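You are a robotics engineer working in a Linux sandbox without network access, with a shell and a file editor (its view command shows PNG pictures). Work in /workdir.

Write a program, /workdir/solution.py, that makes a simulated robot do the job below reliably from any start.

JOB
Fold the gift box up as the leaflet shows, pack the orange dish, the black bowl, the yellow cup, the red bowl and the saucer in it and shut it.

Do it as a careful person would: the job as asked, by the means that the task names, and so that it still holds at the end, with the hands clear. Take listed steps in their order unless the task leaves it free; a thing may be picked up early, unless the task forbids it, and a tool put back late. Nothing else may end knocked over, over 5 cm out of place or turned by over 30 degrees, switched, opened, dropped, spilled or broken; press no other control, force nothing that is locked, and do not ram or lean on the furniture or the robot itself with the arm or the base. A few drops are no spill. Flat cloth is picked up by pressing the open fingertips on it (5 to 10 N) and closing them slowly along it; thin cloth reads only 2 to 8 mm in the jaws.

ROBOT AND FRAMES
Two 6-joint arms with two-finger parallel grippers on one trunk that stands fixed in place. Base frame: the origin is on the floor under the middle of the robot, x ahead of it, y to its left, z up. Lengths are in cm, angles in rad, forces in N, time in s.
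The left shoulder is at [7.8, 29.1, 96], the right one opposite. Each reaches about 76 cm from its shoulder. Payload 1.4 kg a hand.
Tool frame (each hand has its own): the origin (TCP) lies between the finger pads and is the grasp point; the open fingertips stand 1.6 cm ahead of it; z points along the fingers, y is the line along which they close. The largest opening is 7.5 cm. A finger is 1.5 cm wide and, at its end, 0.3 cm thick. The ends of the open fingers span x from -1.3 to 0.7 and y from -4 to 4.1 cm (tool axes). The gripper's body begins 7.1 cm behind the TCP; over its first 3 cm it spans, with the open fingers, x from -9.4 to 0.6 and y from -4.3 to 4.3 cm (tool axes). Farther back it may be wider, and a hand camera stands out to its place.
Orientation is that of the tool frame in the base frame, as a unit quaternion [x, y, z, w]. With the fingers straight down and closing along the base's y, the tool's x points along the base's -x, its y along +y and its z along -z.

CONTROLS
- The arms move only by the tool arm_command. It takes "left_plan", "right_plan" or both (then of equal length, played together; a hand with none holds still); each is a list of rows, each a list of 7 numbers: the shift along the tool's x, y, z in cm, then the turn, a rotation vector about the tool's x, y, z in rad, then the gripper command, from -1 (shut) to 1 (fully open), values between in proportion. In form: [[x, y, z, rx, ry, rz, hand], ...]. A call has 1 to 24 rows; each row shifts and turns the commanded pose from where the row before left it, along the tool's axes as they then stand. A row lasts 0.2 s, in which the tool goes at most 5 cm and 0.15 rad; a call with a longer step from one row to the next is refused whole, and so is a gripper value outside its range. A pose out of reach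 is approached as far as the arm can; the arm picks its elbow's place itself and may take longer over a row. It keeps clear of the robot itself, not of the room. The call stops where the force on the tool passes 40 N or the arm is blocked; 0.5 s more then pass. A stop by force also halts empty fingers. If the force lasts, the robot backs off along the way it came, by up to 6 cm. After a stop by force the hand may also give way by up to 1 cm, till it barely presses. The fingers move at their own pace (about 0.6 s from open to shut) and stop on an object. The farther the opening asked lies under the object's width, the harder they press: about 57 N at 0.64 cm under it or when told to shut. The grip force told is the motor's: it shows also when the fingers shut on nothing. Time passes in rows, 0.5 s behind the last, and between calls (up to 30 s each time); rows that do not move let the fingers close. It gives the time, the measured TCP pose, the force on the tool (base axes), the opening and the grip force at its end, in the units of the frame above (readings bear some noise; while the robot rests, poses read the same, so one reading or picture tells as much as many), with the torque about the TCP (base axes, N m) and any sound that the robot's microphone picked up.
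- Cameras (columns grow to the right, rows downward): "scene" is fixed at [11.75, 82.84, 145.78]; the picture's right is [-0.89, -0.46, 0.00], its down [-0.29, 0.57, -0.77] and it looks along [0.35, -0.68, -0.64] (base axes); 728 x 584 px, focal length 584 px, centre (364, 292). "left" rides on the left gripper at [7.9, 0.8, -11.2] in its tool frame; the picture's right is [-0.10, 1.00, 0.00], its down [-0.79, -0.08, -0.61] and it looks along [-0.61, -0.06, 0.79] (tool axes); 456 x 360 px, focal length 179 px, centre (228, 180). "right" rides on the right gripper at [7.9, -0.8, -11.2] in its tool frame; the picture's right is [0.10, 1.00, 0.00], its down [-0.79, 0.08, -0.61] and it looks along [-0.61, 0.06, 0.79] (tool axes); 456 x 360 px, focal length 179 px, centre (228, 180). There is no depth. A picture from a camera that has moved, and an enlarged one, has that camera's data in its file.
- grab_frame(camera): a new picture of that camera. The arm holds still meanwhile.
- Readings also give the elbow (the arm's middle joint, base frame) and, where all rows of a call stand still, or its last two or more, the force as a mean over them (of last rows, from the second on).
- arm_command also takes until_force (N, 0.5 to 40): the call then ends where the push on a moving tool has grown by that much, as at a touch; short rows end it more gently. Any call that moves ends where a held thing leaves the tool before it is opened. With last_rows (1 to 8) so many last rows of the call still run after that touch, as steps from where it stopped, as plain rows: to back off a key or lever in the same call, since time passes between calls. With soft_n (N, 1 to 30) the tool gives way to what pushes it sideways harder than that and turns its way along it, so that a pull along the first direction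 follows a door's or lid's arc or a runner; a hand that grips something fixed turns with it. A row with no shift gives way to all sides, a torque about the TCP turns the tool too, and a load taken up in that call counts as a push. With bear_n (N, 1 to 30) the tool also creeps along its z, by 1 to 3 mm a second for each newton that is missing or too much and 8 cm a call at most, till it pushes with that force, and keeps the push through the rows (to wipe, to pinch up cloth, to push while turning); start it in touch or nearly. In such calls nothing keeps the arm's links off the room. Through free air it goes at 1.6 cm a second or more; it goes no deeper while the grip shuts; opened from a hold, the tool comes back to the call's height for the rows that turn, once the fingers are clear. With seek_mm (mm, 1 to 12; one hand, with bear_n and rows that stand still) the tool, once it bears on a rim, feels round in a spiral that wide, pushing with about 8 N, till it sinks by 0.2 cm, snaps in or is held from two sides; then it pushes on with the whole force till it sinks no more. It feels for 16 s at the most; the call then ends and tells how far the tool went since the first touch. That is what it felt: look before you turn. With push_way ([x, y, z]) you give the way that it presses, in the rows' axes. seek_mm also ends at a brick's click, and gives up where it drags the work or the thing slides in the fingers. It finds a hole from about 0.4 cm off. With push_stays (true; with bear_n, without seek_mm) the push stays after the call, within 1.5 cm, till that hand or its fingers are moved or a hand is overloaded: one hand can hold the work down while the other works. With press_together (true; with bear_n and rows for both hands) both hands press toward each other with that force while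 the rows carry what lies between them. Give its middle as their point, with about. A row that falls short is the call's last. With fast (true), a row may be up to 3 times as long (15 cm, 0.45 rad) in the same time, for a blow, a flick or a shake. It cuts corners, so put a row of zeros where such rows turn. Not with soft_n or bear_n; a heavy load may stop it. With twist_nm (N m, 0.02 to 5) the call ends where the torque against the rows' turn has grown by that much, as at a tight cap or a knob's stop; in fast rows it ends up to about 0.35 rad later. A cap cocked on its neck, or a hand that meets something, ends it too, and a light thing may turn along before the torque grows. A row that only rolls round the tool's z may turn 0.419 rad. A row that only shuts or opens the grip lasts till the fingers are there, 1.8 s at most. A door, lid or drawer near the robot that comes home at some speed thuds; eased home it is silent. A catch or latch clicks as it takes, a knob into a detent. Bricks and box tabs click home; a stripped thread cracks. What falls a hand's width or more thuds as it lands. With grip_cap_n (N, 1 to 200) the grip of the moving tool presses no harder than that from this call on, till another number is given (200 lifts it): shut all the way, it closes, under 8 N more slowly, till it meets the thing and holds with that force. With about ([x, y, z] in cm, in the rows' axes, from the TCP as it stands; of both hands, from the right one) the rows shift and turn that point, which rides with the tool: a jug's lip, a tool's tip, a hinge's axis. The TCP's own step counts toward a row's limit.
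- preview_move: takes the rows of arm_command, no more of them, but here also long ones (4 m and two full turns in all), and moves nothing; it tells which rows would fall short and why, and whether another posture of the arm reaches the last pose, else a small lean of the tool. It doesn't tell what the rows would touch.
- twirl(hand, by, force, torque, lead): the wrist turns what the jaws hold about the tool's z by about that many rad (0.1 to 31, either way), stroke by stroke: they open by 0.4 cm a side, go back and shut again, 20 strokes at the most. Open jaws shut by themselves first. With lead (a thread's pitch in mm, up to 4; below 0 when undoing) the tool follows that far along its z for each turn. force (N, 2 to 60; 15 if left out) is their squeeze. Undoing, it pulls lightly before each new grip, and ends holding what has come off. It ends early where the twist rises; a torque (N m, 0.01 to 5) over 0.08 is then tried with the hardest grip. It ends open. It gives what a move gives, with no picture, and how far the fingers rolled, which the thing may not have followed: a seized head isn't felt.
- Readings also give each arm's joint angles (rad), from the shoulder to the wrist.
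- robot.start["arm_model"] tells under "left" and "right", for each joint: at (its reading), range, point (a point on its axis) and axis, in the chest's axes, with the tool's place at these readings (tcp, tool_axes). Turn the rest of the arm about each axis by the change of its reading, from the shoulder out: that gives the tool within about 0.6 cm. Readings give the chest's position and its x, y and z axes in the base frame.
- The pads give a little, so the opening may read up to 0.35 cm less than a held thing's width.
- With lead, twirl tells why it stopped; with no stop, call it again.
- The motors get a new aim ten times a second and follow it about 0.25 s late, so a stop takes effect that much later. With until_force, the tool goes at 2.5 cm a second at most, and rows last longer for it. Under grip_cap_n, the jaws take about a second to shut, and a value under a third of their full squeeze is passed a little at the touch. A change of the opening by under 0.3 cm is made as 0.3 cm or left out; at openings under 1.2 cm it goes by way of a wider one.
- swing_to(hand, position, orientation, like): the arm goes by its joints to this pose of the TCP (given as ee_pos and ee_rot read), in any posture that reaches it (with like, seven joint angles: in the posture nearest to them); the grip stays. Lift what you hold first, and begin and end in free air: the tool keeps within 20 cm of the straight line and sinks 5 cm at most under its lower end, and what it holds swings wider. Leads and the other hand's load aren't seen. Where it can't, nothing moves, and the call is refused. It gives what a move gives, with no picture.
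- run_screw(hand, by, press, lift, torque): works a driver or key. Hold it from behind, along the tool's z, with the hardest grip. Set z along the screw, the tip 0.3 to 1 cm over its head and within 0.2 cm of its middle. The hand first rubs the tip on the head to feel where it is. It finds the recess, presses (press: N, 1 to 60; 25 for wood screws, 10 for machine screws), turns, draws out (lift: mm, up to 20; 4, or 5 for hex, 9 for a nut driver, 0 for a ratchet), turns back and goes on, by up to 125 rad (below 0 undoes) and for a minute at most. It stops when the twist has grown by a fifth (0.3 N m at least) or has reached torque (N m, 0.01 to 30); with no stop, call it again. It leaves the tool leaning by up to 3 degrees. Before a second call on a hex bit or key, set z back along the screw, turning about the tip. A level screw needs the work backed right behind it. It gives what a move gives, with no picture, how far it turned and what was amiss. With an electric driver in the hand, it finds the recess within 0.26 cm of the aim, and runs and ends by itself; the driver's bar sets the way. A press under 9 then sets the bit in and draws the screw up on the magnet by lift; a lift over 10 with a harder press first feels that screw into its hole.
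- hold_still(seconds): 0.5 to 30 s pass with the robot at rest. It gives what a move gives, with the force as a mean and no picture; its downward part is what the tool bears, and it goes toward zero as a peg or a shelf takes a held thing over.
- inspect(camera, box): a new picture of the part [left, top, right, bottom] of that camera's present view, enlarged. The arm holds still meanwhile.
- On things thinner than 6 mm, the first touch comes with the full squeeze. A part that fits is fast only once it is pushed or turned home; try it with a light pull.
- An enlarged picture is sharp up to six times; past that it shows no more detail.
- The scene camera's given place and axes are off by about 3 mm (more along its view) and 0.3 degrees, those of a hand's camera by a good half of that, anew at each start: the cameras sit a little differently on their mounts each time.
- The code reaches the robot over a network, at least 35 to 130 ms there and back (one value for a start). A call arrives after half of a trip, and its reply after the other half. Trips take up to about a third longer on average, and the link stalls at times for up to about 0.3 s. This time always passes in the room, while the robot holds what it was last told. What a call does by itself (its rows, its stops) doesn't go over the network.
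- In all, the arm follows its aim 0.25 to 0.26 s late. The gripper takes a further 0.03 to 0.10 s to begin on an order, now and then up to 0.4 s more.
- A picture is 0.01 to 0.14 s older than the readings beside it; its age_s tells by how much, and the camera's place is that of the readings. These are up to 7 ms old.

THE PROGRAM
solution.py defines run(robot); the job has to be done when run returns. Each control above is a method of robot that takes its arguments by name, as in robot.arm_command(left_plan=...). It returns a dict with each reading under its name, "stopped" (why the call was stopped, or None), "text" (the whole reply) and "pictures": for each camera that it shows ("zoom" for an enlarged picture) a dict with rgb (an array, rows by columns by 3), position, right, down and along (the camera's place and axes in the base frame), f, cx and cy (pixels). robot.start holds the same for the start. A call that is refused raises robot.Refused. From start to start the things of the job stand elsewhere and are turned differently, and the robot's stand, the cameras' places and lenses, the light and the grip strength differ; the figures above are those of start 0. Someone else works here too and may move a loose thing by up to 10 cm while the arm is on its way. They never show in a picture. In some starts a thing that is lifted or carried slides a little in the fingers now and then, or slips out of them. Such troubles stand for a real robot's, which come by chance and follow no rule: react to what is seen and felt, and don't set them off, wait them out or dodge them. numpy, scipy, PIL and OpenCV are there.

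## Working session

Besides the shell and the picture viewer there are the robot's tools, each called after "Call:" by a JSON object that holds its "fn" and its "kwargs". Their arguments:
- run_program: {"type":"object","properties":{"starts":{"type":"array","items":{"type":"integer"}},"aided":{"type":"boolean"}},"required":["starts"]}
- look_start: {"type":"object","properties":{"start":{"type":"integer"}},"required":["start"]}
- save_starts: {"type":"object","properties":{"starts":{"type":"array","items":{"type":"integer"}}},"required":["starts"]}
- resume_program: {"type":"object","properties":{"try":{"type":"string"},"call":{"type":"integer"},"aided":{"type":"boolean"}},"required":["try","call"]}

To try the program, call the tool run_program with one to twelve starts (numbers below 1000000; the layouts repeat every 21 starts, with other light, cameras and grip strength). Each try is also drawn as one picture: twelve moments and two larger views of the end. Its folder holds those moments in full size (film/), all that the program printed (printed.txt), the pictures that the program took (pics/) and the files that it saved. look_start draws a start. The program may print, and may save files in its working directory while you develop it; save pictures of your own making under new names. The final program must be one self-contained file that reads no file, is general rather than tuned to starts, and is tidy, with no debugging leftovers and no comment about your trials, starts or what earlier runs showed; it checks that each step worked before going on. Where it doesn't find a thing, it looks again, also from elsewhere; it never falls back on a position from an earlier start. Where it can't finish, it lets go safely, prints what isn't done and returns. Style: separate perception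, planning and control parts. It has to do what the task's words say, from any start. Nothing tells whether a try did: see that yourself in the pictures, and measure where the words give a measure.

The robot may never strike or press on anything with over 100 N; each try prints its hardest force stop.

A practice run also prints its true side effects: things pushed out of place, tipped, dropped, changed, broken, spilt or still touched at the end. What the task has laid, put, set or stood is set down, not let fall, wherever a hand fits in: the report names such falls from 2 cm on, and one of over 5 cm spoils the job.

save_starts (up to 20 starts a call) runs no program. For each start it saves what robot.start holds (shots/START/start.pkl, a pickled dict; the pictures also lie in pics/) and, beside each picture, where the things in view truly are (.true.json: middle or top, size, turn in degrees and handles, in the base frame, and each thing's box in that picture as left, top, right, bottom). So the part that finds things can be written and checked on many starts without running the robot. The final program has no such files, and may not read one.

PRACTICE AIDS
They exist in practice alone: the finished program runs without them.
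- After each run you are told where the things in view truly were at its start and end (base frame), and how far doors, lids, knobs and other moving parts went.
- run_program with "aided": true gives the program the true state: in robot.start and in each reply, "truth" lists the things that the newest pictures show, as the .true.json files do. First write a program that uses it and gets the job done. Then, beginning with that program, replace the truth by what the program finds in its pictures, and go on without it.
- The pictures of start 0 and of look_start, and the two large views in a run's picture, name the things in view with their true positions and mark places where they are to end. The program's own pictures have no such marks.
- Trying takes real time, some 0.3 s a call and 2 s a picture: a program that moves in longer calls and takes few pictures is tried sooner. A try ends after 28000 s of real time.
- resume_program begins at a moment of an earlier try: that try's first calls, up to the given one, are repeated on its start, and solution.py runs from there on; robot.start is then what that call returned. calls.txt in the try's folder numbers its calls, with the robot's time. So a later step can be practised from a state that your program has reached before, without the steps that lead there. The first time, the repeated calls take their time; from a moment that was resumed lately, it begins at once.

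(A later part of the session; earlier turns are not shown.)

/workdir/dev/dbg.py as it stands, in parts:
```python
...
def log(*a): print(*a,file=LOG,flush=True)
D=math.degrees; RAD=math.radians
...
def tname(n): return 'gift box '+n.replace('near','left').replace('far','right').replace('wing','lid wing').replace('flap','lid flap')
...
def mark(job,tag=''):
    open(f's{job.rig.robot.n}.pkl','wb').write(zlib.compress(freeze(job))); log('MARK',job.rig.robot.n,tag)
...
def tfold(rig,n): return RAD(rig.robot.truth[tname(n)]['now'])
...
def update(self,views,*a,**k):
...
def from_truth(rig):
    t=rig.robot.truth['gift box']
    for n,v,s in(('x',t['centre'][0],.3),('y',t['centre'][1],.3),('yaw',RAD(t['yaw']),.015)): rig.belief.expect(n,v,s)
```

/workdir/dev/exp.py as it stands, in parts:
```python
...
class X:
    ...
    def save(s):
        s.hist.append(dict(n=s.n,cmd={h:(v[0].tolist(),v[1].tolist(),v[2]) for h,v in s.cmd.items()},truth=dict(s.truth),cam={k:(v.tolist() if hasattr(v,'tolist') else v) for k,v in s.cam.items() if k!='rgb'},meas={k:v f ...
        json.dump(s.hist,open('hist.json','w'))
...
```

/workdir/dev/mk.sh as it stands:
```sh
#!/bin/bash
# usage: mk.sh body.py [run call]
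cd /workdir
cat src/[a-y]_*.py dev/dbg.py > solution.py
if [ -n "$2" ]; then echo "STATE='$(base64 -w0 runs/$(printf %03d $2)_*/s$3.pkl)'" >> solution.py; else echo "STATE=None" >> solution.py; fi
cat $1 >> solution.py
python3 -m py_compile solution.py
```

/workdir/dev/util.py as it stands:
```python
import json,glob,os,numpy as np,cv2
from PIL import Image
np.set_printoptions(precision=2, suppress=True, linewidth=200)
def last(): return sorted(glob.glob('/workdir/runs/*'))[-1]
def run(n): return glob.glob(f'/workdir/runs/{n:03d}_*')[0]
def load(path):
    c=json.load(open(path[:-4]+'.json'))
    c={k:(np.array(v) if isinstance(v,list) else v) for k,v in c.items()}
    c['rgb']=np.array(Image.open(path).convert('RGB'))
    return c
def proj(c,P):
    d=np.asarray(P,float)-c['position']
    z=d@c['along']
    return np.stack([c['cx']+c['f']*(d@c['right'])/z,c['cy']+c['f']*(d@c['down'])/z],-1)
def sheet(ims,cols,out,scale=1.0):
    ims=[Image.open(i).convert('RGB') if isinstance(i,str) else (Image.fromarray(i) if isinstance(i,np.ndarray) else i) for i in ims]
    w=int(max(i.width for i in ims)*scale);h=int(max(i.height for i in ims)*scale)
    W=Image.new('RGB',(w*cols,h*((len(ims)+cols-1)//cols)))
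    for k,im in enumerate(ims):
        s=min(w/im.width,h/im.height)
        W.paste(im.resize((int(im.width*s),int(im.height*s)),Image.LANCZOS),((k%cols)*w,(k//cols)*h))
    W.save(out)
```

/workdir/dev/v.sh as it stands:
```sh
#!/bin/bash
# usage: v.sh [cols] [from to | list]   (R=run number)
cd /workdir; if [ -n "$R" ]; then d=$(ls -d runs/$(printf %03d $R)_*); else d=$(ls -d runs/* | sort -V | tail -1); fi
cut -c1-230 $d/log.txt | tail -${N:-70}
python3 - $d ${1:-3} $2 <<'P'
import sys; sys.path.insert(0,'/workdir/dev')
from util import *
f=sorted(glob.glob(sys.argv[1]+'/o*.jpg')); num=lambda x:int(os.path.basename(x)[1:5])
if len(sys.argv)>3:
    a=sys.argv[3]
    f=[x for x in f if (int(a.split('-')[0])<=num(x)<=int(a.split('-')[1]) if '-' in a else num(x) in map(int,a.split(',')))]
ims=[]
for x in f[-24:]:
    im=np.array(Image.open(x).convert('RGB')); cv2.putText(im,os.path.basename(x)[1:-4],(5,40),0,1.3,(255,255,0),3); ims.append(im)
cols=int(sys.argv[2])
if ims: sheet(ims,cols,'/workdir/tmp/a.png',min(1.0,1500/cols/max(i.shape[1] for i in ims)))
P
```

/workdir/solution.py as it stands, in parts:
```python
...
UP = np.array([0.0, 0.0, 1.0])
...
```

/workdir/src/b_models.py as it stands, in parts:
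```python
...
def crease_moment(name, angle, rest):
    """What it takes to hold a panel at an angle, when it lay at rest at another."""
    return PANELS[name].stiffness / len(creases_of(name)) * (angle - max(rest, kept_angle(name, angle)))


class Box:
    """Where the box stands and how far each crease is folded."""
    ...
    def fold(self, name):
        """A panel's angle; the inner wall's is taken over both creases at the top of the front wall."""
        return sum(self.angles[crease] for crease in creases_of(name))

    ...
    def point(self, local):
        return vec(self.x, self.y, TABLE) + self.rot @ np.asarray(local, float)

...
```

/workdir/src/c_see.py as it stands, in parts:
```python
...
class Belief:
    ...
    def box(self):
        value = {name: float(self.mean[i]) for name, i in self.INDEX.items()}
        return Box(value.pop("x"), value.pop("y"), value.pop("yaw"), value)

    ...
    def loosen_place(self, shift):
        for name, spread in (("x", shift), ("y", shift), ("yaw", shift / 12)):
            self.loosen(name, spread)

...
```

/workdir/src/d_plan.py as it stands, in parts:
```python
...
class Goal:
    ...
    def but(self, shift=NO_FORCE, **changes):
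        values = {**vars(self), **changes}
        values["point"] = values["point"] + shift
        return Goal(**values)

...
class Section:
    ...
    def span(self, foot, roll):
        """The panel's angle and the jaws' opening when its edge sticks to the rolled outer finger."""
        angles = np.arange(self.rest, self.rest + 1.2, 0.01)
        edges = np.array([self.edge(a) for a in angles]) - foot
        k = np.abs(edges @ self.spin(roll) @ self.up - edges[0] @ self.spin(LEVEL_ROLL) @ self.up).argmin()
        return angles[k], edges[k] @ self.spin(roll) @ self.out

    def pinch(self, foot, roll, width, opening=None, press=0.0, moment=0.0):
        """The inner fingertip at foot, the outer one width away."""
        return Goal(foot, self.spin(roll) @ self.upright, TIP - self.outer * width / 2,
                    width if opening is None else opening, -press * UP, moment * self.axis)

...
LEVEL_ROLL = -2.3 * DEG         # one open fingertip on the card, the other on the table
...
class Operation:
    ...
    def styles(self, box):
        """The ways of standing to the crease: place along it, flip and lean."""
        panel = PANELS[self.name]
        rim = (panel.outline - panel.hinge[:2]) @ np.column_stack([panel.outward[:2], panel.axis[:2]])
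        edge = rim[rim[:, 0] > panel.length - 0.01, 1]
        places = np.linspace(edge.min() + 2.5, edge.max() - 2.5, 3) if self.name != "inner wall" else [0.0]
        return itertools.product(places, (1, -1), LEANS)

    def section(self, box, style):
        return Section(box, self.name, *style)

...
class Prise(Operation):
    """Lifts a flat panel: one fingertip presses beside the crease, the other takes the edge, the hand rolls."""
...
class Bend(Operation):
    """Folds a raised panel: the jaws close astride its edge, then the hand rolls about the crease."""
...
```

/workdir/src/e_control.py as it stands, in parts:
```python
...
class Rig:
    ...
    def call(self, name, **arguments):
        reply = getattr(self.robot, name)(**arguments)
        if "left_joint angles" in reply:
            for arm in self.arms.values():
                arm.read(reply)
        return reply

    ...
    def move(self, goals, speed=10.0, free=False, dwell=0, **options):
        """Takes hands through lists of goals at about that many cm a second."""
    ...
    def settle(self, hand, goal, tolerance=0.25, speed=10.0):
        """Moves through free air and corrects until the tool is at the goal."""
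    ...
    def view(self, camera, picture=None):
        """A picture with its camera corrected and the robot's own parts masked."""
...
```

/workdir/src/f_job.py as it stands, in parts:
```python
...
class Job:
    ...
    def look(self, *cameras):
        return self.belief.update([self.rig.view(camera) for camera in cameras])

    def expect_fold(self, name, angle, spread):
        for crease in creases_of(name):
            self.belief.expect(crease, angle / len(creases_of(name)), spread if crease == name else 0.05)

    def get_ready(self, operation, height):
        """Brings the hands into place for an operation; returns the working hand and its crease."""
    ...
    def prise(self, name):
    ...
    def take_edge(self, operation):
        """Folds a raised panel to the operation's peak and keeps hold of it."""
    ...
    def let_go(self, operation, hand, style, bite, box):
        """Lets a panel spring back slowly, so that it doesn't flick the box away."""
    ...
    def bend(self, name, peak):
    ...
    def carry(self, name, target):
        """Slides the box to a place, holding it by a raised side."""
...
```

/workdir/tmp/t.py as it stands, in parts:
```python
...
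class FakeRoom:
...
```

```bash
cd /workdir && sed -i 's/if self.name != "inner wall" else \[0.0\]/if self.name != "inner wall" else (-1.6, 0, 1.6)/' src/d_plan.py && cat > tmp/e7.py <<'E'
CHEAT=True
def start(rig):
    job=Job(rig,FakeRoom(23)); return job
def up(job,n,least=16):
    for i in range(3):
        if job.box.fold(n)<RAD(least): job.prise(n)
def main(job):
    from_truth(job.rig); job.belief.update([job.rig.view(c,job.rig.robot.start['pictures'][c]) for c in('scene','left','right')])
    up(job,'near side'); mark(job,'prised')
    job.carry('near side',Box(41,-13,RAD(15))); mark(job,'carried')
    job.bend('near side',RAD(147)); mark(job,'near')
    up(job,'far side'); job.bend('far side',RAD(90)); mark(job); job.bend('far side',RAD(147)); mark(job,'far')
E
bash dev/mk.sh tmp/e7.py
```

```text
(no output)
```

Call:
{"fn": "run_program", "kwargs": {"starts": [10], "aided": true}}

```text
start 10: the program ran to its end; ended at 191 s after 95 calls; force stops 2, the hardest at 40 N; side effects: none; picture: runs/027_start10/film.png
truly, at the start (base frame, cm): gift box middle [40.1, -16.2, 74.1], turned 5.0 degrees; orange dish middle [41.8, -42.2, 74.9], turned -41.0 degrees; gift box inside top [40.1, -16.0, 74.3], turned 5.0 degrees; black bowl middle [30.1, -39.9, 75.0], turned -173.0 degrees; yellow cup middle [54.6, -53.0, 75.1], turned 9.0 degrees; red bowl middle [59.4, 13.5, 75.0], turned -95.0 degrees; saucer middle [48.7, 35.3, 74.8], turned -85.0 degrees; gift box lid flap middle [37.4, 15.9, 74.1], turned to 0.0 degrees (shut 90.0, open 0.0); gift box left front ear middle [30.4, -28.3, 74.1], turned to -0.0 degrees (shut 90.0, open 0.0); gift box left lid wing middle [28.6, 5.2, 74.1], turned to 0.0 degrees (shut 90.0,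 open 0.0); gift box lid middle [38.3, 5.7, 74.1], turned to 0.0 degrees (shut 90.0, open 0.0); gift box inner wall middle [41.5, -33.1, 74.1], turned to -0.0 degrees (shut 90.0, open 0.0); gift box right lid wing middle [47.9, 6.8, 74.1], turned to 0.0 degrees (shut 90.0, open 0.0); gift box wall top middle [41.3, -30.3, 74.1], turned to -0.0 degrees (shut 90.0, open 0.0); gift box front wall middle [41.0, -27.4, 74.1], turned to -0.0 degrees (shut 90.0, open 0.0)
truly, at the end (base frame, cm): gift box middle [38.2, -13.2, 74.2], turned 11.0 degrees; orange dish middle [41.8, -42.2, 74.9], turned -41.0 degrees; gift box inside top [38.1, -13.0, 74.3], turned 11.0 degrees; black bowl middle [30.1, -39.9, 75.0], turned -173.0 degrees; yellow cup middle [54.6, -53.0, 75.1], turned 9.0 degrees; red bowl middle [59.4, 13.5, 75.0], turned -95.0 degrees; saucer middle [48.7, 35.3, 74.8], turned -85.0 degrees; gift box right side middle [46.4, -11.6, 76.7], turned to 84.8 degrees (shut 90.0, open 0.0); gift box right front ear middle [48.9, -22.5, 76.7], turned to -8.7 degrees (shut 90.0, open 0.0); gift box right back ear middle [44.8, -0.6, 76.6], turned to -9.0 degrees (shut 90.0, open 0.0); gift box front wall middle [40.3, -24.2, 74.2], turned to 0.1 degrees (shut 90.0, open 0.0); gift box back wall middle [36.1, -2.1, 74.2], turned to -0.0 degrees (shut 90.0, open 0.0); gift box wall top middle [40.8, -27.0, 74.2], turned to -0.1 degrees (shut 90.0, open 0.0); gift box left side middle [27.8, -15.1, 75.0], turned to 19.1 degrees (shut 90.0, open 0.0); gift box inner wall middle [41.3, -29.8, 74.2], turned to -0.1 degrees (shut 90.0, open 0.0); gift box left front ear middle [29.9, -26.2, 75.0], turned to 0.1 degrees (shut 90.0, open 0.0)
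truly, parts that move: gift box lid flap turns from 90 (shut) to 0 (open) degrees: 0 at the start, 0 to 0 on the way, 0 at the end; gift box left front ear turns from 90 (shut) to 0 (open) degrees: -0 at the start, -0 to 0.2 on the way, 0.1 at the end; gift box left lid wing turns from 90 (shut) to 0 (open) degrees: 0 at the start, 0 to 1.2 on the way, 1.2 at the end; gift box lid turns from 90 (shut) to 0 (open) degrees: 0 at the start, 0 to 0 on the way, -0 at the end; gift box inner wall turns from 90 (shut) to 0 (open) degrees: -0 at the start, -0.1 to -0 on the way, -0.1 at the end; gift box right lid wing turns from 90 (shut) to 0 (open) degrees: 0 at the start, 0 to 0.3 on the way, 0.3 at the end; gift box wall top turns from 90 (shut) to 0 (open) degrees: -0 at the start, -0.1 to -0 on the way, -0.1 at the end; gift box front wall turns from 90 (shut) to 0 (open) degrees: -0 at the start, -0 to 0.5 on the way, 0.1 at the end
```

```bash
cd /workdir; N=100 bash dev/v.sh 4
```

```text
0 t0 look sh0.87 box 40.0,-16.0,5/40.1,-16.2,5 
 choose Prise near side ('right', [0.0, -1.0, 0.0], None) 0.1s
4 t8 look sh0.93 box 40.0,-16.0,5/40.1,-16.2,5 
6  r at [-7.9 -0.1  0. ] goal [-7.2  0.   0.3] drot [0. 1. 0.] F [ -1.   0. -21.] o 7.5 0.0
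7 STOP stopped in row 2 (right hand): the force on the tool passed its limit at 40
7  r at [-8.4 -0.2  0.1] goal [-7.9 -0.1  0. ] drot [-1. -0.  0.] F [-0.  0.  0.] o 7.0 0.1
8  r at [-7.7 -0.2  0.2] goal [-7.9 -0.1  0. ] drot [-0. -0.  1.] F [ -1.   0. -13.] o 4.47 0.1
9  r at [-8.4 -0.1  3.6] goal [-7.9 -0.1  4. ] drot [ 1.  2. -0.] F [-0. -0.  4.] o 6.95 0.0
10 t20 look sh0.94 box 39.7,-16.0,5/39.9,-16.2,5 ns 6±2/0
   CHEAT ['near side'] True
 choose Prise near side ('right', [0.0, -1.0, 0.0], None) 0.1s
12 t22 look sh0.89 box 39.8,-16.1,5/39.9,-16.2,5 
15  r at [-7.7 -0.  -0.1] goal [-7.2  0.   0.3] drot [-0.  1.  0.] F [  0.  -0. -24.] o 7.45 0.2
16  r at [-7.8 -0.1 -0.1] goal [-7.7 -0.  -0.1] drot [-1.  1.  0.] F [  1.  -1. -30.] o 5.93 10.9
17  r at [-7.9 -0.2  0.3] goal [-7.7 -0.  -0.1] drot [-1.  1.  1.] F [ -2.  -1. -17.] o 5.0 0.1
18  r at [-7.4 -0.1  3.8] goal [-7.7 -0.   3.9] drot [-0. -0. -0.] F [ 0. -0. -2.] o 7.26 0.0
19 t34 look sh0.97 box 39.8,-16.2,5/39.9,-16.1,5 ns 15±2/12
 choose Prise near side ('right', [0.0, -1.0, 0.0], None) 0.2s
21 t36 look sh0.98 box 39.8,-16.1,5/39.9,-16.1,5 ns 14/12
24  r at [-6.9  0.  -0.1] goal [-6.3 -0.   0.3] drot [-0.  1.  0.] F [  0.  -1. -25.] o 7.28 0.1
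25 STOP stopped in row 5 (right hand): the force on the tool passed its limit at 40
25  r at [-7.1 -0.3  0.1] goal [-6.9  0.  -0.1] drot [-1.  0.  0.] F [ 1. -0. -6.] o 6.34 0.1
26  r at [-7.3 -0.3  0.2] goal [-6.9  0.  -0.1] drot [-2.  1.  2.] F [ -2.  -0. -15.] o 5.13 1.8
27  r at [-7.1 -0.2  3.8] goal [-6.9  0.   3.9] drot [-1.  0.  0.] F [ 0.  0. -1.] o 7.41 0.0
28 t48 look sh0.96 box 39.9,-16.1,6/40.0,-16.1,6 ns 28/26
MARK 28 prised
 choose Bend near side ('right', [0.0, 1.0, 0.0], None) 0.2s
31 t56 look sh0.98 box 39.9,-16.1,6/40.0,-16.1,6 ns 26/26
33  r at [-10.8  -0.    0.3] goal [-10.5   0.    0.4] drot [-0.  0.  0.] F [-0. -0. -6.] o 4.22 1.1
34  r at [-7.9 -0.1  3.7] goal [-8.2  0.   3.3] drot [-0. -0. -0.] F [ -1.   1. -10.] o 0.2 55.9
35  r at [-7.3  0.9  3.7] goal [-6.6  1.6  3.3] drot [-1.  2. -2.] F [ -1.   2. -10.] o 0.2 55.9
36  r at [-11.1   0.1   7.1] goal [-10.9  -0.    7. ] drot [ 0. -0.  1.] F [ 0. -1.  2.] o 4.4 0.1
37 t68 look sh0.97 box 41.3,-13.6,14/41.7,-13.8,14 ns 37/37
MARK 37 carried
 choose Bend near side ('left', [0.0, 1.0, 0.7], None) 0.2s
40 t79 look sh0.65 box 41.2,-13.7,14/41.3,-14.0,14 ns 37/36
44  l at [-10.7  -0.3   0.8] goal [-10.4  -0.    0.9] drot [-1.  1. -0.] F [ 0.  0. -8.] o 3.5 0.1
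45  l at [-9.1  2.6  0.6] goal [-5.8  0.   1.7] drot [ 9. 11. -1.] F [ 3. -4. -8.] o 0.0 42.6
47  l at [-9.6  1.5  6.3] goal [-8.7  0.   8.6] drot [ 4.  2. -1.] F [1. 0. 3.] o 2.82 0.0
48 t99 look sh0.73 box 38.8,-14.0,13/38.9,-13.3,11 ns 87±3/18
   CHEAT ['near side'] True
MARK 48 near
 choose Prise far side ('right', [0.0, 1.0, 0.0], None) 0.2s
52 t110 look sh0.96 box 38.8,-13.3,12/38.9,-13.3,11 ns 18/18
54  r at [ 6.9 -0.   0. ] goal [ 7.3 -0.   0.3] drot [-0.  1. -0.] F [  0.  -0. -23.] o 7.41 0.1
55  r at [ 6.8  0.2 -0. ] goal [ 6.9 -0.   0. ] drot [ 0. -0. -0.] F [  0.  -0. -23.] o 5.98 14.5
56  r at [ 7.   0.3 -0. ] goal [ 6.9 -0.   0. ] drot [ 1.  1. -1.] F [  2.  -1. -14.] o 5.41 0.1
57  r at [ 7.2 -0.3  4.2] goal [ 6.9 -0.   4. ] drot [-1. -1. -0.] F [-0.  1. -1.] o 7.41 0.1
58 t122 look sh0.96 box 39.0,-13.4,11/39.0,-13.3,11 ns 18/18 fs 6±2/5
 choose Prise far side ('right', [0.0, 1.0, 0.0], None) 0.2s
60 t124 look sh0.94 box 39.0,-13.4,11/39.0,-13.3,11 ns 18/18 fs 5/5
64  r at [6.8 0.1 0. ] goal [6.9 0.  0.3] drot [-0.  0.  0.] F [ -0.  -0. -24.] o 7.4 0.1
65  r at [6.6 0.3 0. ] goal [6.8 0.1 0. ] drot [-0.  0.  0.] F [  0.  -0. -25.] o 6.09 15.8
66  r at [ 6.8  0.5 -0. ] goal [6.8 0.1 0. ] drot [ 1.  0. -0.] F [  2.  -1. -14.] o 5.24 0.1
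67  r at [ 7.2 -0.1  4.3] goal [6.8 0.1 4. ] drot [-1. -1.  0.] F [-0.  0. -3.] o 7.34 0.1
68 t137 look sh0.94 box 39.0,-13.3,11/39.0,-13.2,11 ns 18/18 fs 9±2/8
 choose Prise far side ('right', [0.0, 1.0, 0.0], None) 0.2s
70 t139 look sh0.95 box 39.0,-13.3,11/39.0,-13.2,11 ns 18/18 fs 9/8
72  r at [6.4 0.2 0.1] goal [6.7 0.  0.3] drot [-0.  1. -0.] F [ -0.  -1. -26.] o 7.29 0.1
73  r at [6.3 0.2 0. ] goal [6.4 0.2 0.1] drot [-0.  0. -0.] F [ -0.  -0. -26.] o 6.26 15.3
74  r at [6.7 0.3 0. ] goal [6.4 0.2 0.1] drot [-0. -0. -1.] F [  2.  -0. -15.] o 5.53 0.1
75  r at [ 6.7 -0.2  4.2] goal [6.4 0.2 4.1] drot [-1. -0.  0.] F [-0.  0. -3.] o 7.46 0.1
76 t151 look sh0.96 box 38.9,-13.3,11/38.9,-13.1,11 ns 18/18 fs 16/16
 choose Bend far side ('right', [0.0, 1.0, 0.0], None) 0.3s
78 t153 look sh0.97 box 38.9,-13.3,11/38.9,-13.1,11 ns 18/18 fs 16/16
81  r at [10.3  0.  -0. ] goal [10.3 -0.   0.1] drot [-0. -0.  0.] F [ 0.  0. -7.] o 5.3 0.1
82  r at [8.9 0.1 3.8] goal [ 8.2 -0.   4. ] drot [ 0. -1. -0.] F [ 1. -0. -8.] o 0.2 41.9
84  r at [11.  -0.1  6.7] goal [11.2  0.   7. ] drot [-0.  0.  0.] F [-0.  0.  2.] o 3.83 0.1
85 t170 look sh0.89 box 37.9,-13.4,11/37.8,-13.2,11 ns 19 fs 47/46
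MARK 85 
 choose Bend far side ('right', [0.0, 1.0, 0.0], None) 0.2s
87 t172 look sh0.88 box 37.9,-13.2,11/37.8,-13.2,11 ns 19/19 fs 47/46
91  r at [10.4  0.3  1.2] goal [10.3 -0.   1.2] drot [ 0. -0.  0.] F [ 1. -1. -9.] o 2.47 1.6
92  r at [6.  0.3 1.5] goal [6.  0.  1.5] drot [ 1.  1. -1.] F [ 1. -0. -5.] o 0.32 55.7
94  r at [ 8.5 -0.4  8.2] goal [8.7 0.  8.3] drot [-0.  0.  0.] F [-0.  1.  3.] o 2.81 0.0
95 t191 look sh0.97 box 38.3,-13.3,11/38.2,-13.2,11 ns 19/19 fs 82/85 ffe -2±7/-9 fbe 0±8/-9
   CHEAT ['far front ear', 'far back ear'] True
MARK 95 far
```

View /workdir/tmp/a.png

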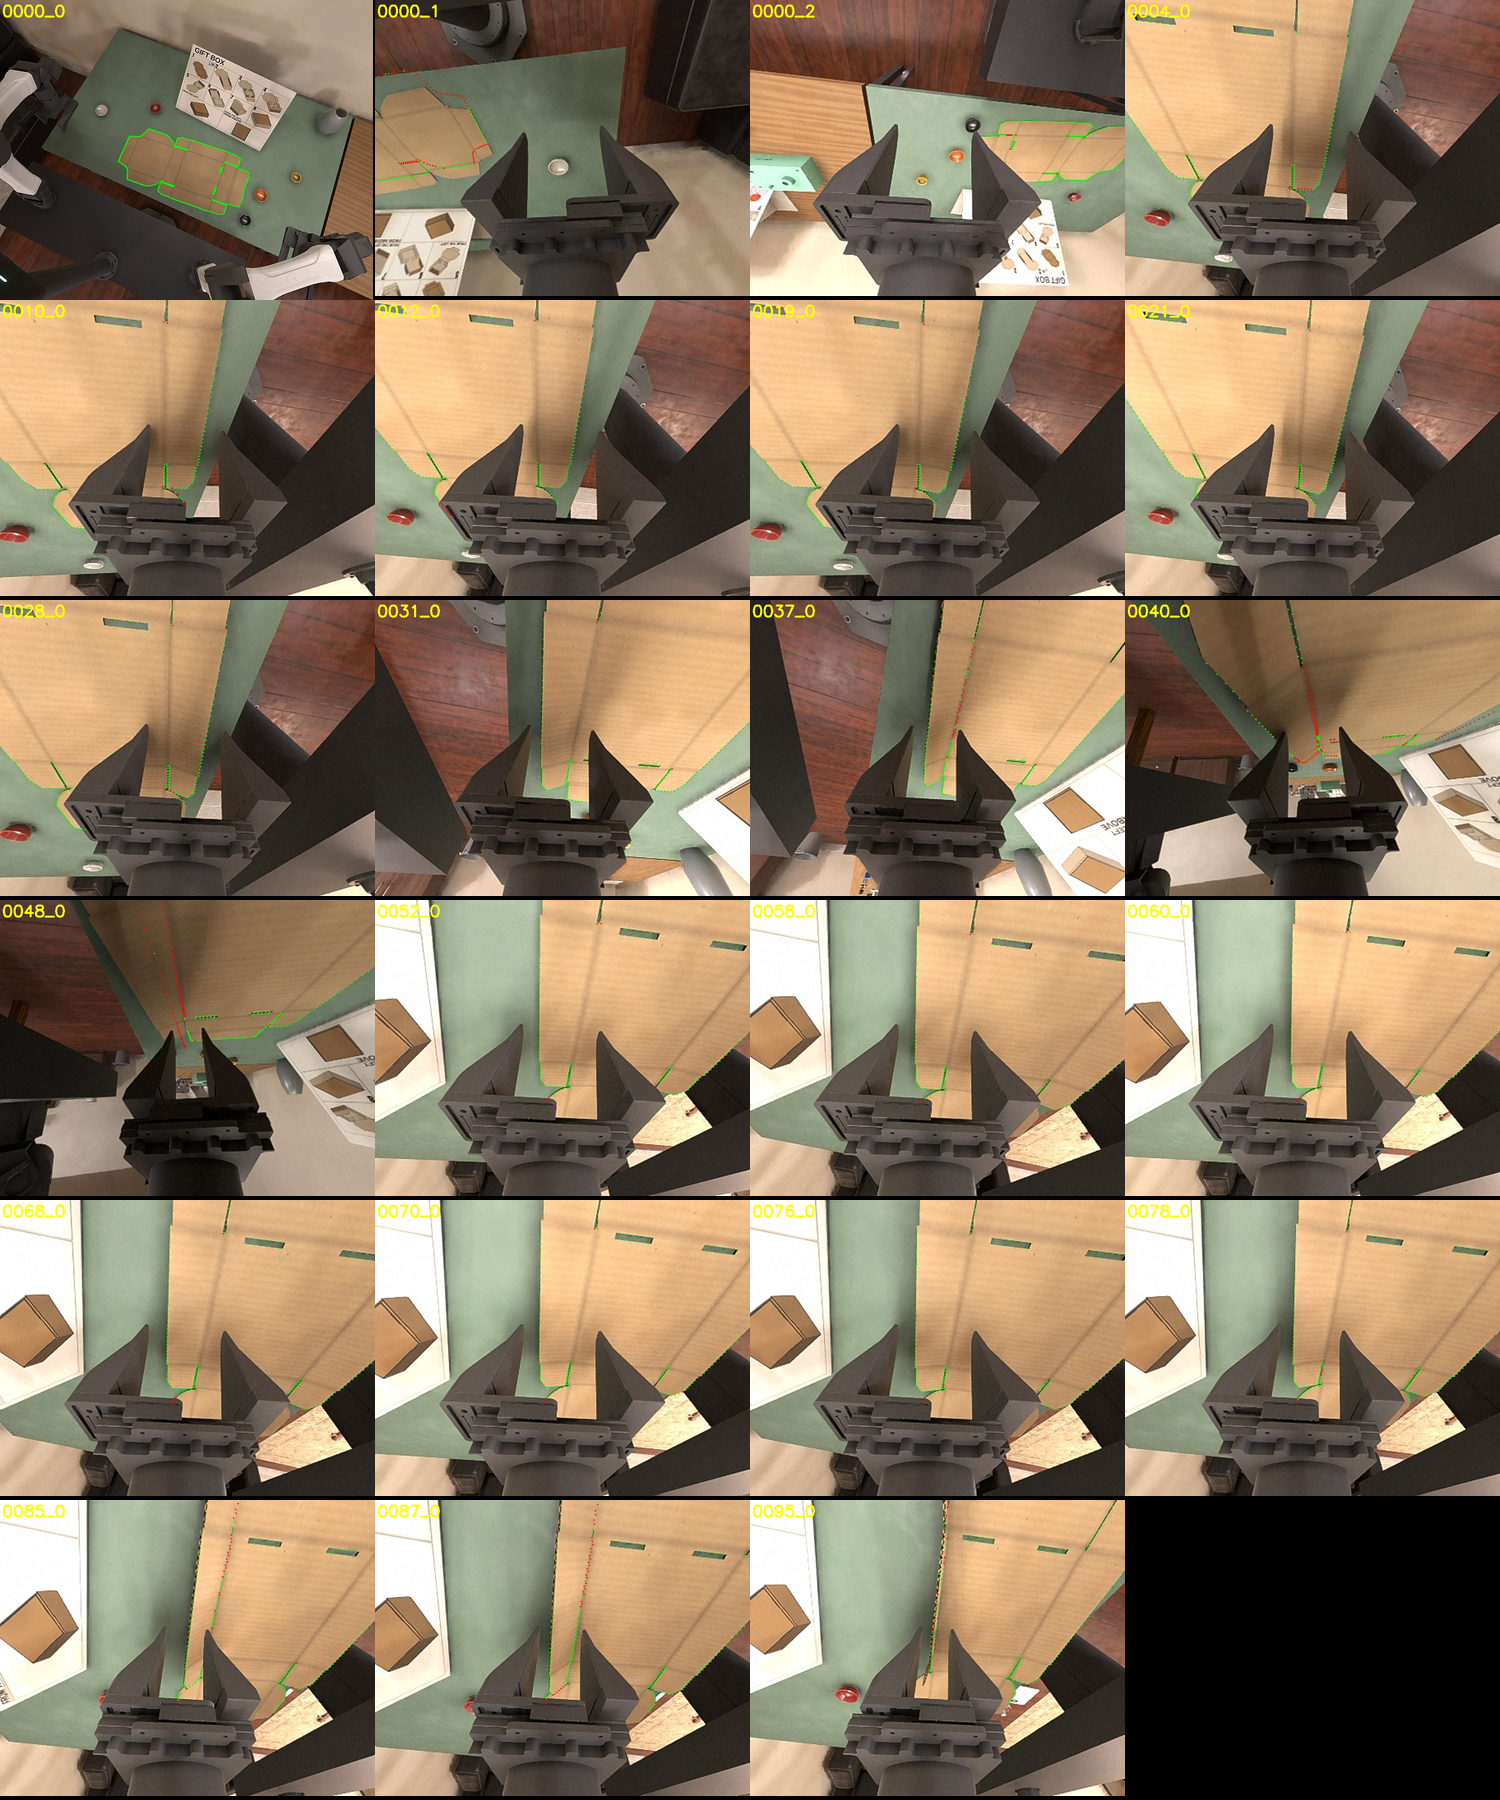

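```bash
cd /workdir && ls runs/027_start10/film; sed -n '43,48p' runs/027_start10/calls.txt | cut -c1-200
```

```text
00_0s.png
01_17s.png
02_37s.png
03_54s.png
04_68s.png
05_88s.png
06_99s.png
07_119s.png
08_135s.png
09_151s.png
10_180s.png
11_191s.png
43 81.8 s arm_command
44 83.2 s arm_command
45 88.2 s arm_command
46 93.7 s hold_still
47 99.1 s arm_command
48 99.2 s grab_frame
```

```bash
cd /workdir && python3 -c "
from PIL import Image
a=Image.open('runs/027_start10/film/05_88s.png'); print(a.size); a.crop((100,150,520,480)).resize((1050,825),Image.LANCZOS).save('tmp/b.png')"
```

```text
(640, 400)
```

View /workdir/tmp/b.png

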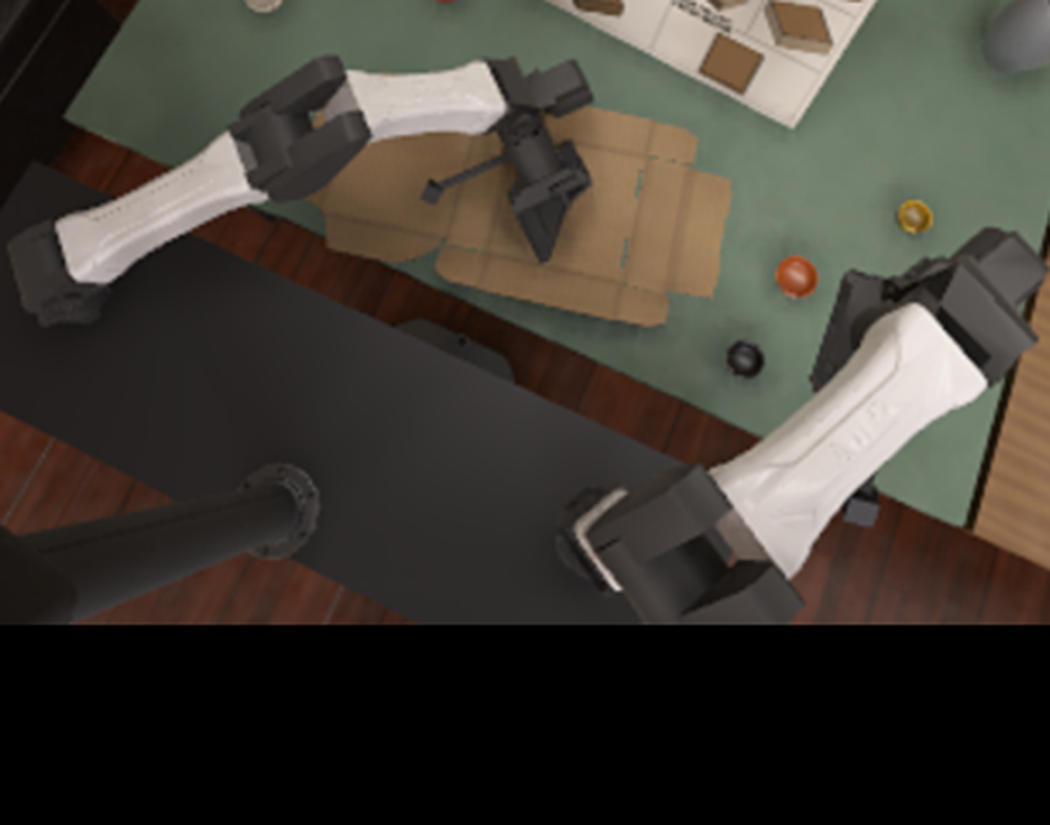

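```bash
cd /workdir && cat > tmp/e8.py <<'E'
CHEAT=True
def q(job,n,tag,h='right'):
    job.rig.view(h); a=job.arms[h]; t=job.rig.robot.truth
    log('   ',tag,'t',job.rig.robot.t,'ang',t[tname(n)]['now'],'tilt',t['gift box']['tilt'],t['gift box']['centre'],'o',a.opening,a.squeeze,job.rig.robot.last[h+'_wrist_force'])
def main(job):
    global VERB
    rig=job.rig
    # friction and prise on the far side
    n='far side'; op=Prise(n); h,style=job.get_ready(op,4); arm=job.arms[h]; c=op.section(job.box,style)
    start=c.pinch(c.foot(1.7),LEVEL_ROLL,7.45); rig.settle(h,start.but(UP)); rig.move({h:[start,start.but(force=-14*UP)]},4)
    foot=arm.point(start.at); w=c.span(foot,LEVEL_ROLL)[1]
    for cap in (8,11,14,17,20,24):
        rig.move({h:[c.pinch(foot,LEVEL_ROLL,min(w,arm.opening),w-1.4,14)]},4,dwell=5,grip_cap_n=cap)
    rig.move({h:[c.pinch(foot,LEVEL_ROLL,7.45,7.45,4),start.but(4*UP)]},6); job.belief.loosen_place(.5); job.look(h)
    c=op.section(job.box,style)
    start=c.pinch(c.foot(.5),LEVEL_ROLL,6.6); rig.settle(h,start.but(UP)); rig.move({h:[start,start.but(force=-19*UP)]},4)
    foot=arm.point(start.at); w=c.span(foot,LEVEL_ROLL)[1]
    rig.move({h:[c.pinch(foot,LEVEL_ROLL,w,4.0,19)]},4,dwell=4,grip_cap_n=13)
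    for r,cap in ((5,13),(10,13),(16,16),(22,18),(28,21),(35,21)):
        a,w=c.span(foot,RAD(r)); rig.move({h:[c.pinch(foot,RAD(r),w,4.0,19,crease_moment(n,a,0))]},3,grip_cap_n=cap); q(job,n,f'r{r} pred {D(a):.0f} w {w:.2f}')
    rig.call('hold_still',seconds=3); q(job,n,'held')
    rig.move({h:[c.pinch(foot,RAD(15),w,4.0,15),c.pinch(foot,RAD(10),6.6,6.6,8),c.pinch(foot,RAD(5),6.6).but(4*UP)]},4); q(job,n,'free')
    VERB=False
    n='near side'
    job.expect_fold('far side',tfold(rig,'far side'),.02)
    for hold in (0,0,3,10):
        op=Bend(n,RAD(90)); h,style,bite=job.take_edge(op)
        if hold: rig.call('hold_still',seconds=hold)
        q(job,n,f'bite {bite:.1f} hold {hold}',h)
        job.let_go(op,h,style,bite,job.box); job.look(h)
E
bash dev/mk.sh tmp/e8.py 27 28
```

```text
(no output)
```

Call:
{"fn": "resume_program", "kwargs": {"try": "027_start10", "call": 28, "aided": true}}

```text
start 10: the program ran to its end; ended at 165 s after 72 calls; force stops 2, the hardest at 40 N; side effects: none; picture: runs/028_start10/film.png
truly, at the start (base frame, cm): gift box middle [40.1, -16.2, 74.1], turned 5.0 degrees; orange dish middle [41.8, -42.2, 74.9], turned -41.0 degrees; gift box inside top [40.1, -16.0, 74.3], turned 5.0 degrees; black bowl middle [30.1, -39.9, 75.0], turned -173.0 degrees; yellow cup middle [54.6, -53.0, 75.1], turned 9.0 degrees; red bowl middle [59.4, 13.5, 75.0], turned -95.0 degrees; saucer middle [48.7, 35.3, 74.8], turned -85.0 degrees; gift box lid flap middle [37.4, 15.9, 74.1], turned to 0.0 degrees (shut 90.0, open 0.0); gift box left front ear middle [30.4, -28.3, 74.1], turned to -0.0 degrees (shut 90.0, open 0.0); gift box left lid wing middle [28.6, 5.2, 74.1], turned to 0.0 degrees (shut 90.0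, open 0.0); gift box lid middle [38.3, 5.7, 74.1], turned to 0.0 degrees (shut 90.0, open 0.0); gift box inner wall middle [41.5, -33.1, 74.1], turned to -0.0 degrees (shut 90.0, open 0.0); gift box right lid wing middle [47.9, 6.8, 74.1], turned to 0.0 degrees (shut 90.0, open 0.0); gift box wall top middle [41.3, -30.3, 74.1], turned to -0.0 degrees (shut 90.0, open 0.0); gift box front wall middle [41.0, -27.4, 74.1], turned to -0.0 degrees (shut 90.0, open 0.0)
truly, at the end (base frame, cm): gift box middle [39.7, -17.0, 74.1], turned 9.0 degrees; orange dish middle [41.8, -42.2, 74.9], turned -41.0 degrees; gift box inside top [39.7, -16.8, 74.3], turned 9.0 degrees; black bowl middle [30.1, -39.9, 75.0], turned -173.0 degrees; yellow cup middle [54.6, -53.0, 75.1], turned 9.0 degrees; red bowl middle [59.4, 13.5, 75.0], turned -95.0 degrees; saucer middle [48.7, 35.3, 74.8], turned -85.0 degrees; gift box left side middle [30.1, -18.4, 76.2], turned to 53.3 degrees (shut 90.0, open 0.0); gift box left back ear middle [28.4, -7.4, 76.2], turned to 0.2 degrees (shut 90.0, open 0.0); gift box left front ear middle [31.8, -29.6, 76.2], turned to -0.0 degrees (shut 90.0, open 0.0); gift box back wall middle [38.0, -5.9, 74.1], turned to -0.0 degrees (shut 90.0, open 0.0); gift box front wall middle [41.4, -28.1, 74.2], turned to 0.2 degrees (shut 90.0, open 0.0); gift box wall top middle [41.8, -30.9, 74.2], turned to -0.1 degrees (shut 90.0, open 0.0); gift box inner wall middle [42.3, -33.7, 74.2], turned to -0.1 degrees (shut 90.0, open 0.0); gift box right side middle [50.3, -15.3, 74.4], turned to 4.5 degrees (shut 90.0, open 0.0); gift box left lid wing middle [26.7, 3.6, 74.2], turned to 0.2 degrees (shut 90.0, open 0.0)
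truly, parts that move: gift box lid flap turns from 90 (shut) to 0 (open) degrees: 0 at the start, 0 to 0 on the way, 0 at the end; gift box left front ear turns from 90 (shut) to 0 (open) degrees: -0 at the start, -0 to -0 on the way, -0 at the end; gift box left lid wing turns from 90 (shut) to 0 (open) degrees: 0 at the start, 0 to 0.2 on the way, 0.2 at the end; gift box lid turns from 90 (shut) to 0 (open) degrees: 0 at the start, 0 to 0 on the way, 0 at the end; gift box inner wall turns from 90 (shut) to 0 (open) degrees: -0 at the start, -0.1 to -0 on the way, -0.1 at the end; gift box right lid wing turns from 90 (shut) to 0 (open) degrees: 0 at the start, 0 to 0.1 on the way, 0.1 at the end; gift box wall top turns from 90 (shut) to 0 (open) degrees: -0 at the start, -0.1 to -0 on the way, -0.1 at the end; gift box front wall turns from 90 (shut) to 0 (open) degrees: -0 at the start, -0 to 0.6 on the way, 0.2 at the end
```

```bash
cd /workdir; N=100 bash dev/v.sh 4
```

```text
 choose Prise far side ('right', [0.0, 1.0, 0.0], None) 0.2s
30 t54 look sh0.96 box 40.0,-16.2,5/40.0,-16.1,6 ns 27/26
34  r at [ 6.4  0.  -0. ] goal [6.4 0.  0.3] drot [0. 0. 0.] F [ -0.   0. -12.] o 7.41 0.1
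35  r at [6.4 0.2 0.1] goal [ 6.4  0.  -0. ] drot [-0. -0. -0.] F [  0.  -0. -13.] o 6.05 9.1
36  r at [6.9 0.3 0. ] goal [ 6.4  0.  -0. ] drot [ 0. -1. -0.] F [ -0.  -0. -14.] o 6.05 8.1
37  r at [ 7.   0.2 -0. ] goal [ 6.4  0.  -0. ] drot [ 0. -1. -0.] F [ -0.  -0. -13.] o 5.98 13.3
38  r at [ 7.1  0.1 -0. ] goal [ 6.4  0.  -0. ] drot [ 0. -1. -0.] F [ -0.  -0. -14.] o 5.7 9.6
39  r at [ 7.3  0.1 -0. ] goal [ 6.4  0.  -0. ] drot [ 1. -2. -0.] F [ -0.   0. -10.] o 5.7 10.0
40  r at [ 7.2  0.3 -0. ] goal [ 6.4  0.  -0. ] drot [ 0. -2. -0.] F [ -0.  -0. -13.] o 5.7 9.4
41  r at [ 6.6 -0.4  4.2] goal [6.4 0.  4.3] drot [-1. -0.  0.] F [-0.  1.  3.] o 7.5 0.1
42 t71 look sh0.96 box 39.7,-16.2,5/39.7,-16.1,6 ns 27/25
45  r at [ 7.3  0.3 -0.1] goal [7.6 0.  0.3] drot [0. 0. 0.] F [ -0.  -0. -18.] o 6.75 0.1
46  r at [ 7.1  0.2 -0.1] goal [ 7.3  0.3 -0.1] drot [-1. -0.  0.] F [  0.   0. -18.] o 5.59 15.6
47  r at [ 7.2  0.3 -0. ] goal [ 7.3  0.3 -0.1] drot [-0.  0.  0.] F [  0.  -0. -20.] o 5.58 13.9
    r5 pred 8 w 5.99 t 77.5 ang 9.4 tilt 0 [39.8, -16.1, 74.1] o 5.58 13.9 [6.5, 1.0, 15.8]
49  r at [ 7.3  0.3 -0. ] goal [ 7.3  0.3 -0.1] drot [-0.  0.  0.] F [  1.  -0. -20.] o 5.54 11.4
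    r10 pred 14 w 6.00 t 78.5 ang 14.7 tilt 0 [39.8, -16.1, 74.1] o 5.54 11.4 [5.3, 1.4, 16.4]
51  r at [ 7.4  0.4 -0. ] goal [ 7.3  0.3 -0.1] drot [-0. -0.  0.] F [  1.  -0. -19.] o 5.51 9.5
    r16 pred 21 w 6.01 t 79.5 ang 21.7 tilt 0 [39.8, -16.1, 74.1] o 5.51 9.5 [4.8, 1.2, 16.2]
53  r at [ 7.1  0.4 -0.3] goal [ 7.3  0.3 -0.1] drot [ 0. -0. -0.] F [  0.  -0. -17.] o 4.1 0.1
    r22 pred 28 w 5.99 t 80.6 ang 4.3 tilt 0 [39.7, -16.1, 74.1] o 4.1 0.1 [4.6, 1.2, 13.7]
55  r at [ 7.1  0.5 -0.3] goal [ 7.3  0.3 -0.1] drot [ 0.  0. -0.] F [  1.  -0. -19.] o 4.1 0.0
    r28 pred 35 w 5.97 t 81.6 ang 4.3 tilt 0 [39.7, -16.1, 74.1] o 4.1 0.0 [3.8, 1.0, 12.3]
57  r at [ 7.2  0.6 -0.4] goal [ 7.3  0.3 -0.1] drot [ 1. -0. -0.] F [  1.  -1. -18.] o 4.06 0.1
    r35 pred 43 w 5.94 t 82.6 ang 4.3 tilt 0 [39.7, -16.1, 74.1] o 4.06 0.1 [4.1, 0.3, 12.5]
    held t 86.2 ang 4.3 tilt 0 [39.7, -16.1, 74.1] o 4.06 0.1 [5.1, 0.9, 12.5]
61  r at [7.3 0.3 4. ] goal [7.3 0.3 3.9] drot [-0. -0.  0.] F [-0.  0.  1.] o 6.61 0.2
    free t 89.0 ang 4.3 tilt 0 [39.5, -16.0, 74.1] o 6.61 0.2 [-5.1, -1.7, 0.0]
 choose Bend near side ('right', [0.0, -1.0, 0.0], None) 0.2s
64 t93 look sh0.95 box 39.5,-16.0,5/39.5,-16.0,5 ns 27/25 fs 4/4
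    bite 2.0 hold 0 t 99.9 ang 87.2 tilt 0 [40.1, -15.9, 74.1] o 0.27 17.6 [-1.4, -0.6, 11.5]
71 t104 look sh0.92 box 40.7,-16.5,5/40.8,-16.4,5 ns 35/34 fs 4/4
 choose Bend near side ('right', [0.0, 1.0, 0.0], None) 0.2s
75 t117 look sh0.98 box 40.7,-16.4,5/40.8,-16.4,5 ns 34/34 fs 4/4
    bite 2.6 hold 0 t 123.1 ang 90.0 tilt 0 [40.6, -16.5, 74.1] o 0.22 46.0 [-3.1, -0.9, 14.7]
82 t127 look sh0.89 box 40.9,-16.4,6/41.2,-16.5,6 ns 41/40 fs 4/4
 choose Bend near side ('right', [0.0, 1.0, 0.0], None) 0.2s
84 t129 look sh0.88 box 40.9,-16.4,6/41.2,-16.5,6 ns 41/40 fs 4/4
86 STOP stopped in row 4 (right hand): the held thing left the tool; the commanded 
    bite 2.6 hold 3 t 138.3 ang 92.5 tilt 0 [39.1, -17.1, 74.1] o 0.2 50.1 [-3.9, 0.0, 4.2]
91 t143 look sh0.93 box 40.2,-16.7,8/40.5,-16.8,8 ns 52/52 fs 4/4
 choose Bend near side ('right', [0.0, 1.0, 0.0], None) 0.2s
93 t144 look sh0.90 box 40.2,-16.7,7/40.5,-16.8,8 ns 52/52 fs 4/4
95 STOP stopped in row 4 (right hand): the held thing left the tool; the commanded 
    bite 2.6 hold 10 t 160.3 ang 92.2 tilt 0 [38.8, -17.2, 74.1] o 0.2 56.2 [-2.4, 2.3, 3.6]
100 t164 look sh0.92 box 39.3,-16.8,9/39.7,-17.0,9 ns 54/53 fs 4/4
```

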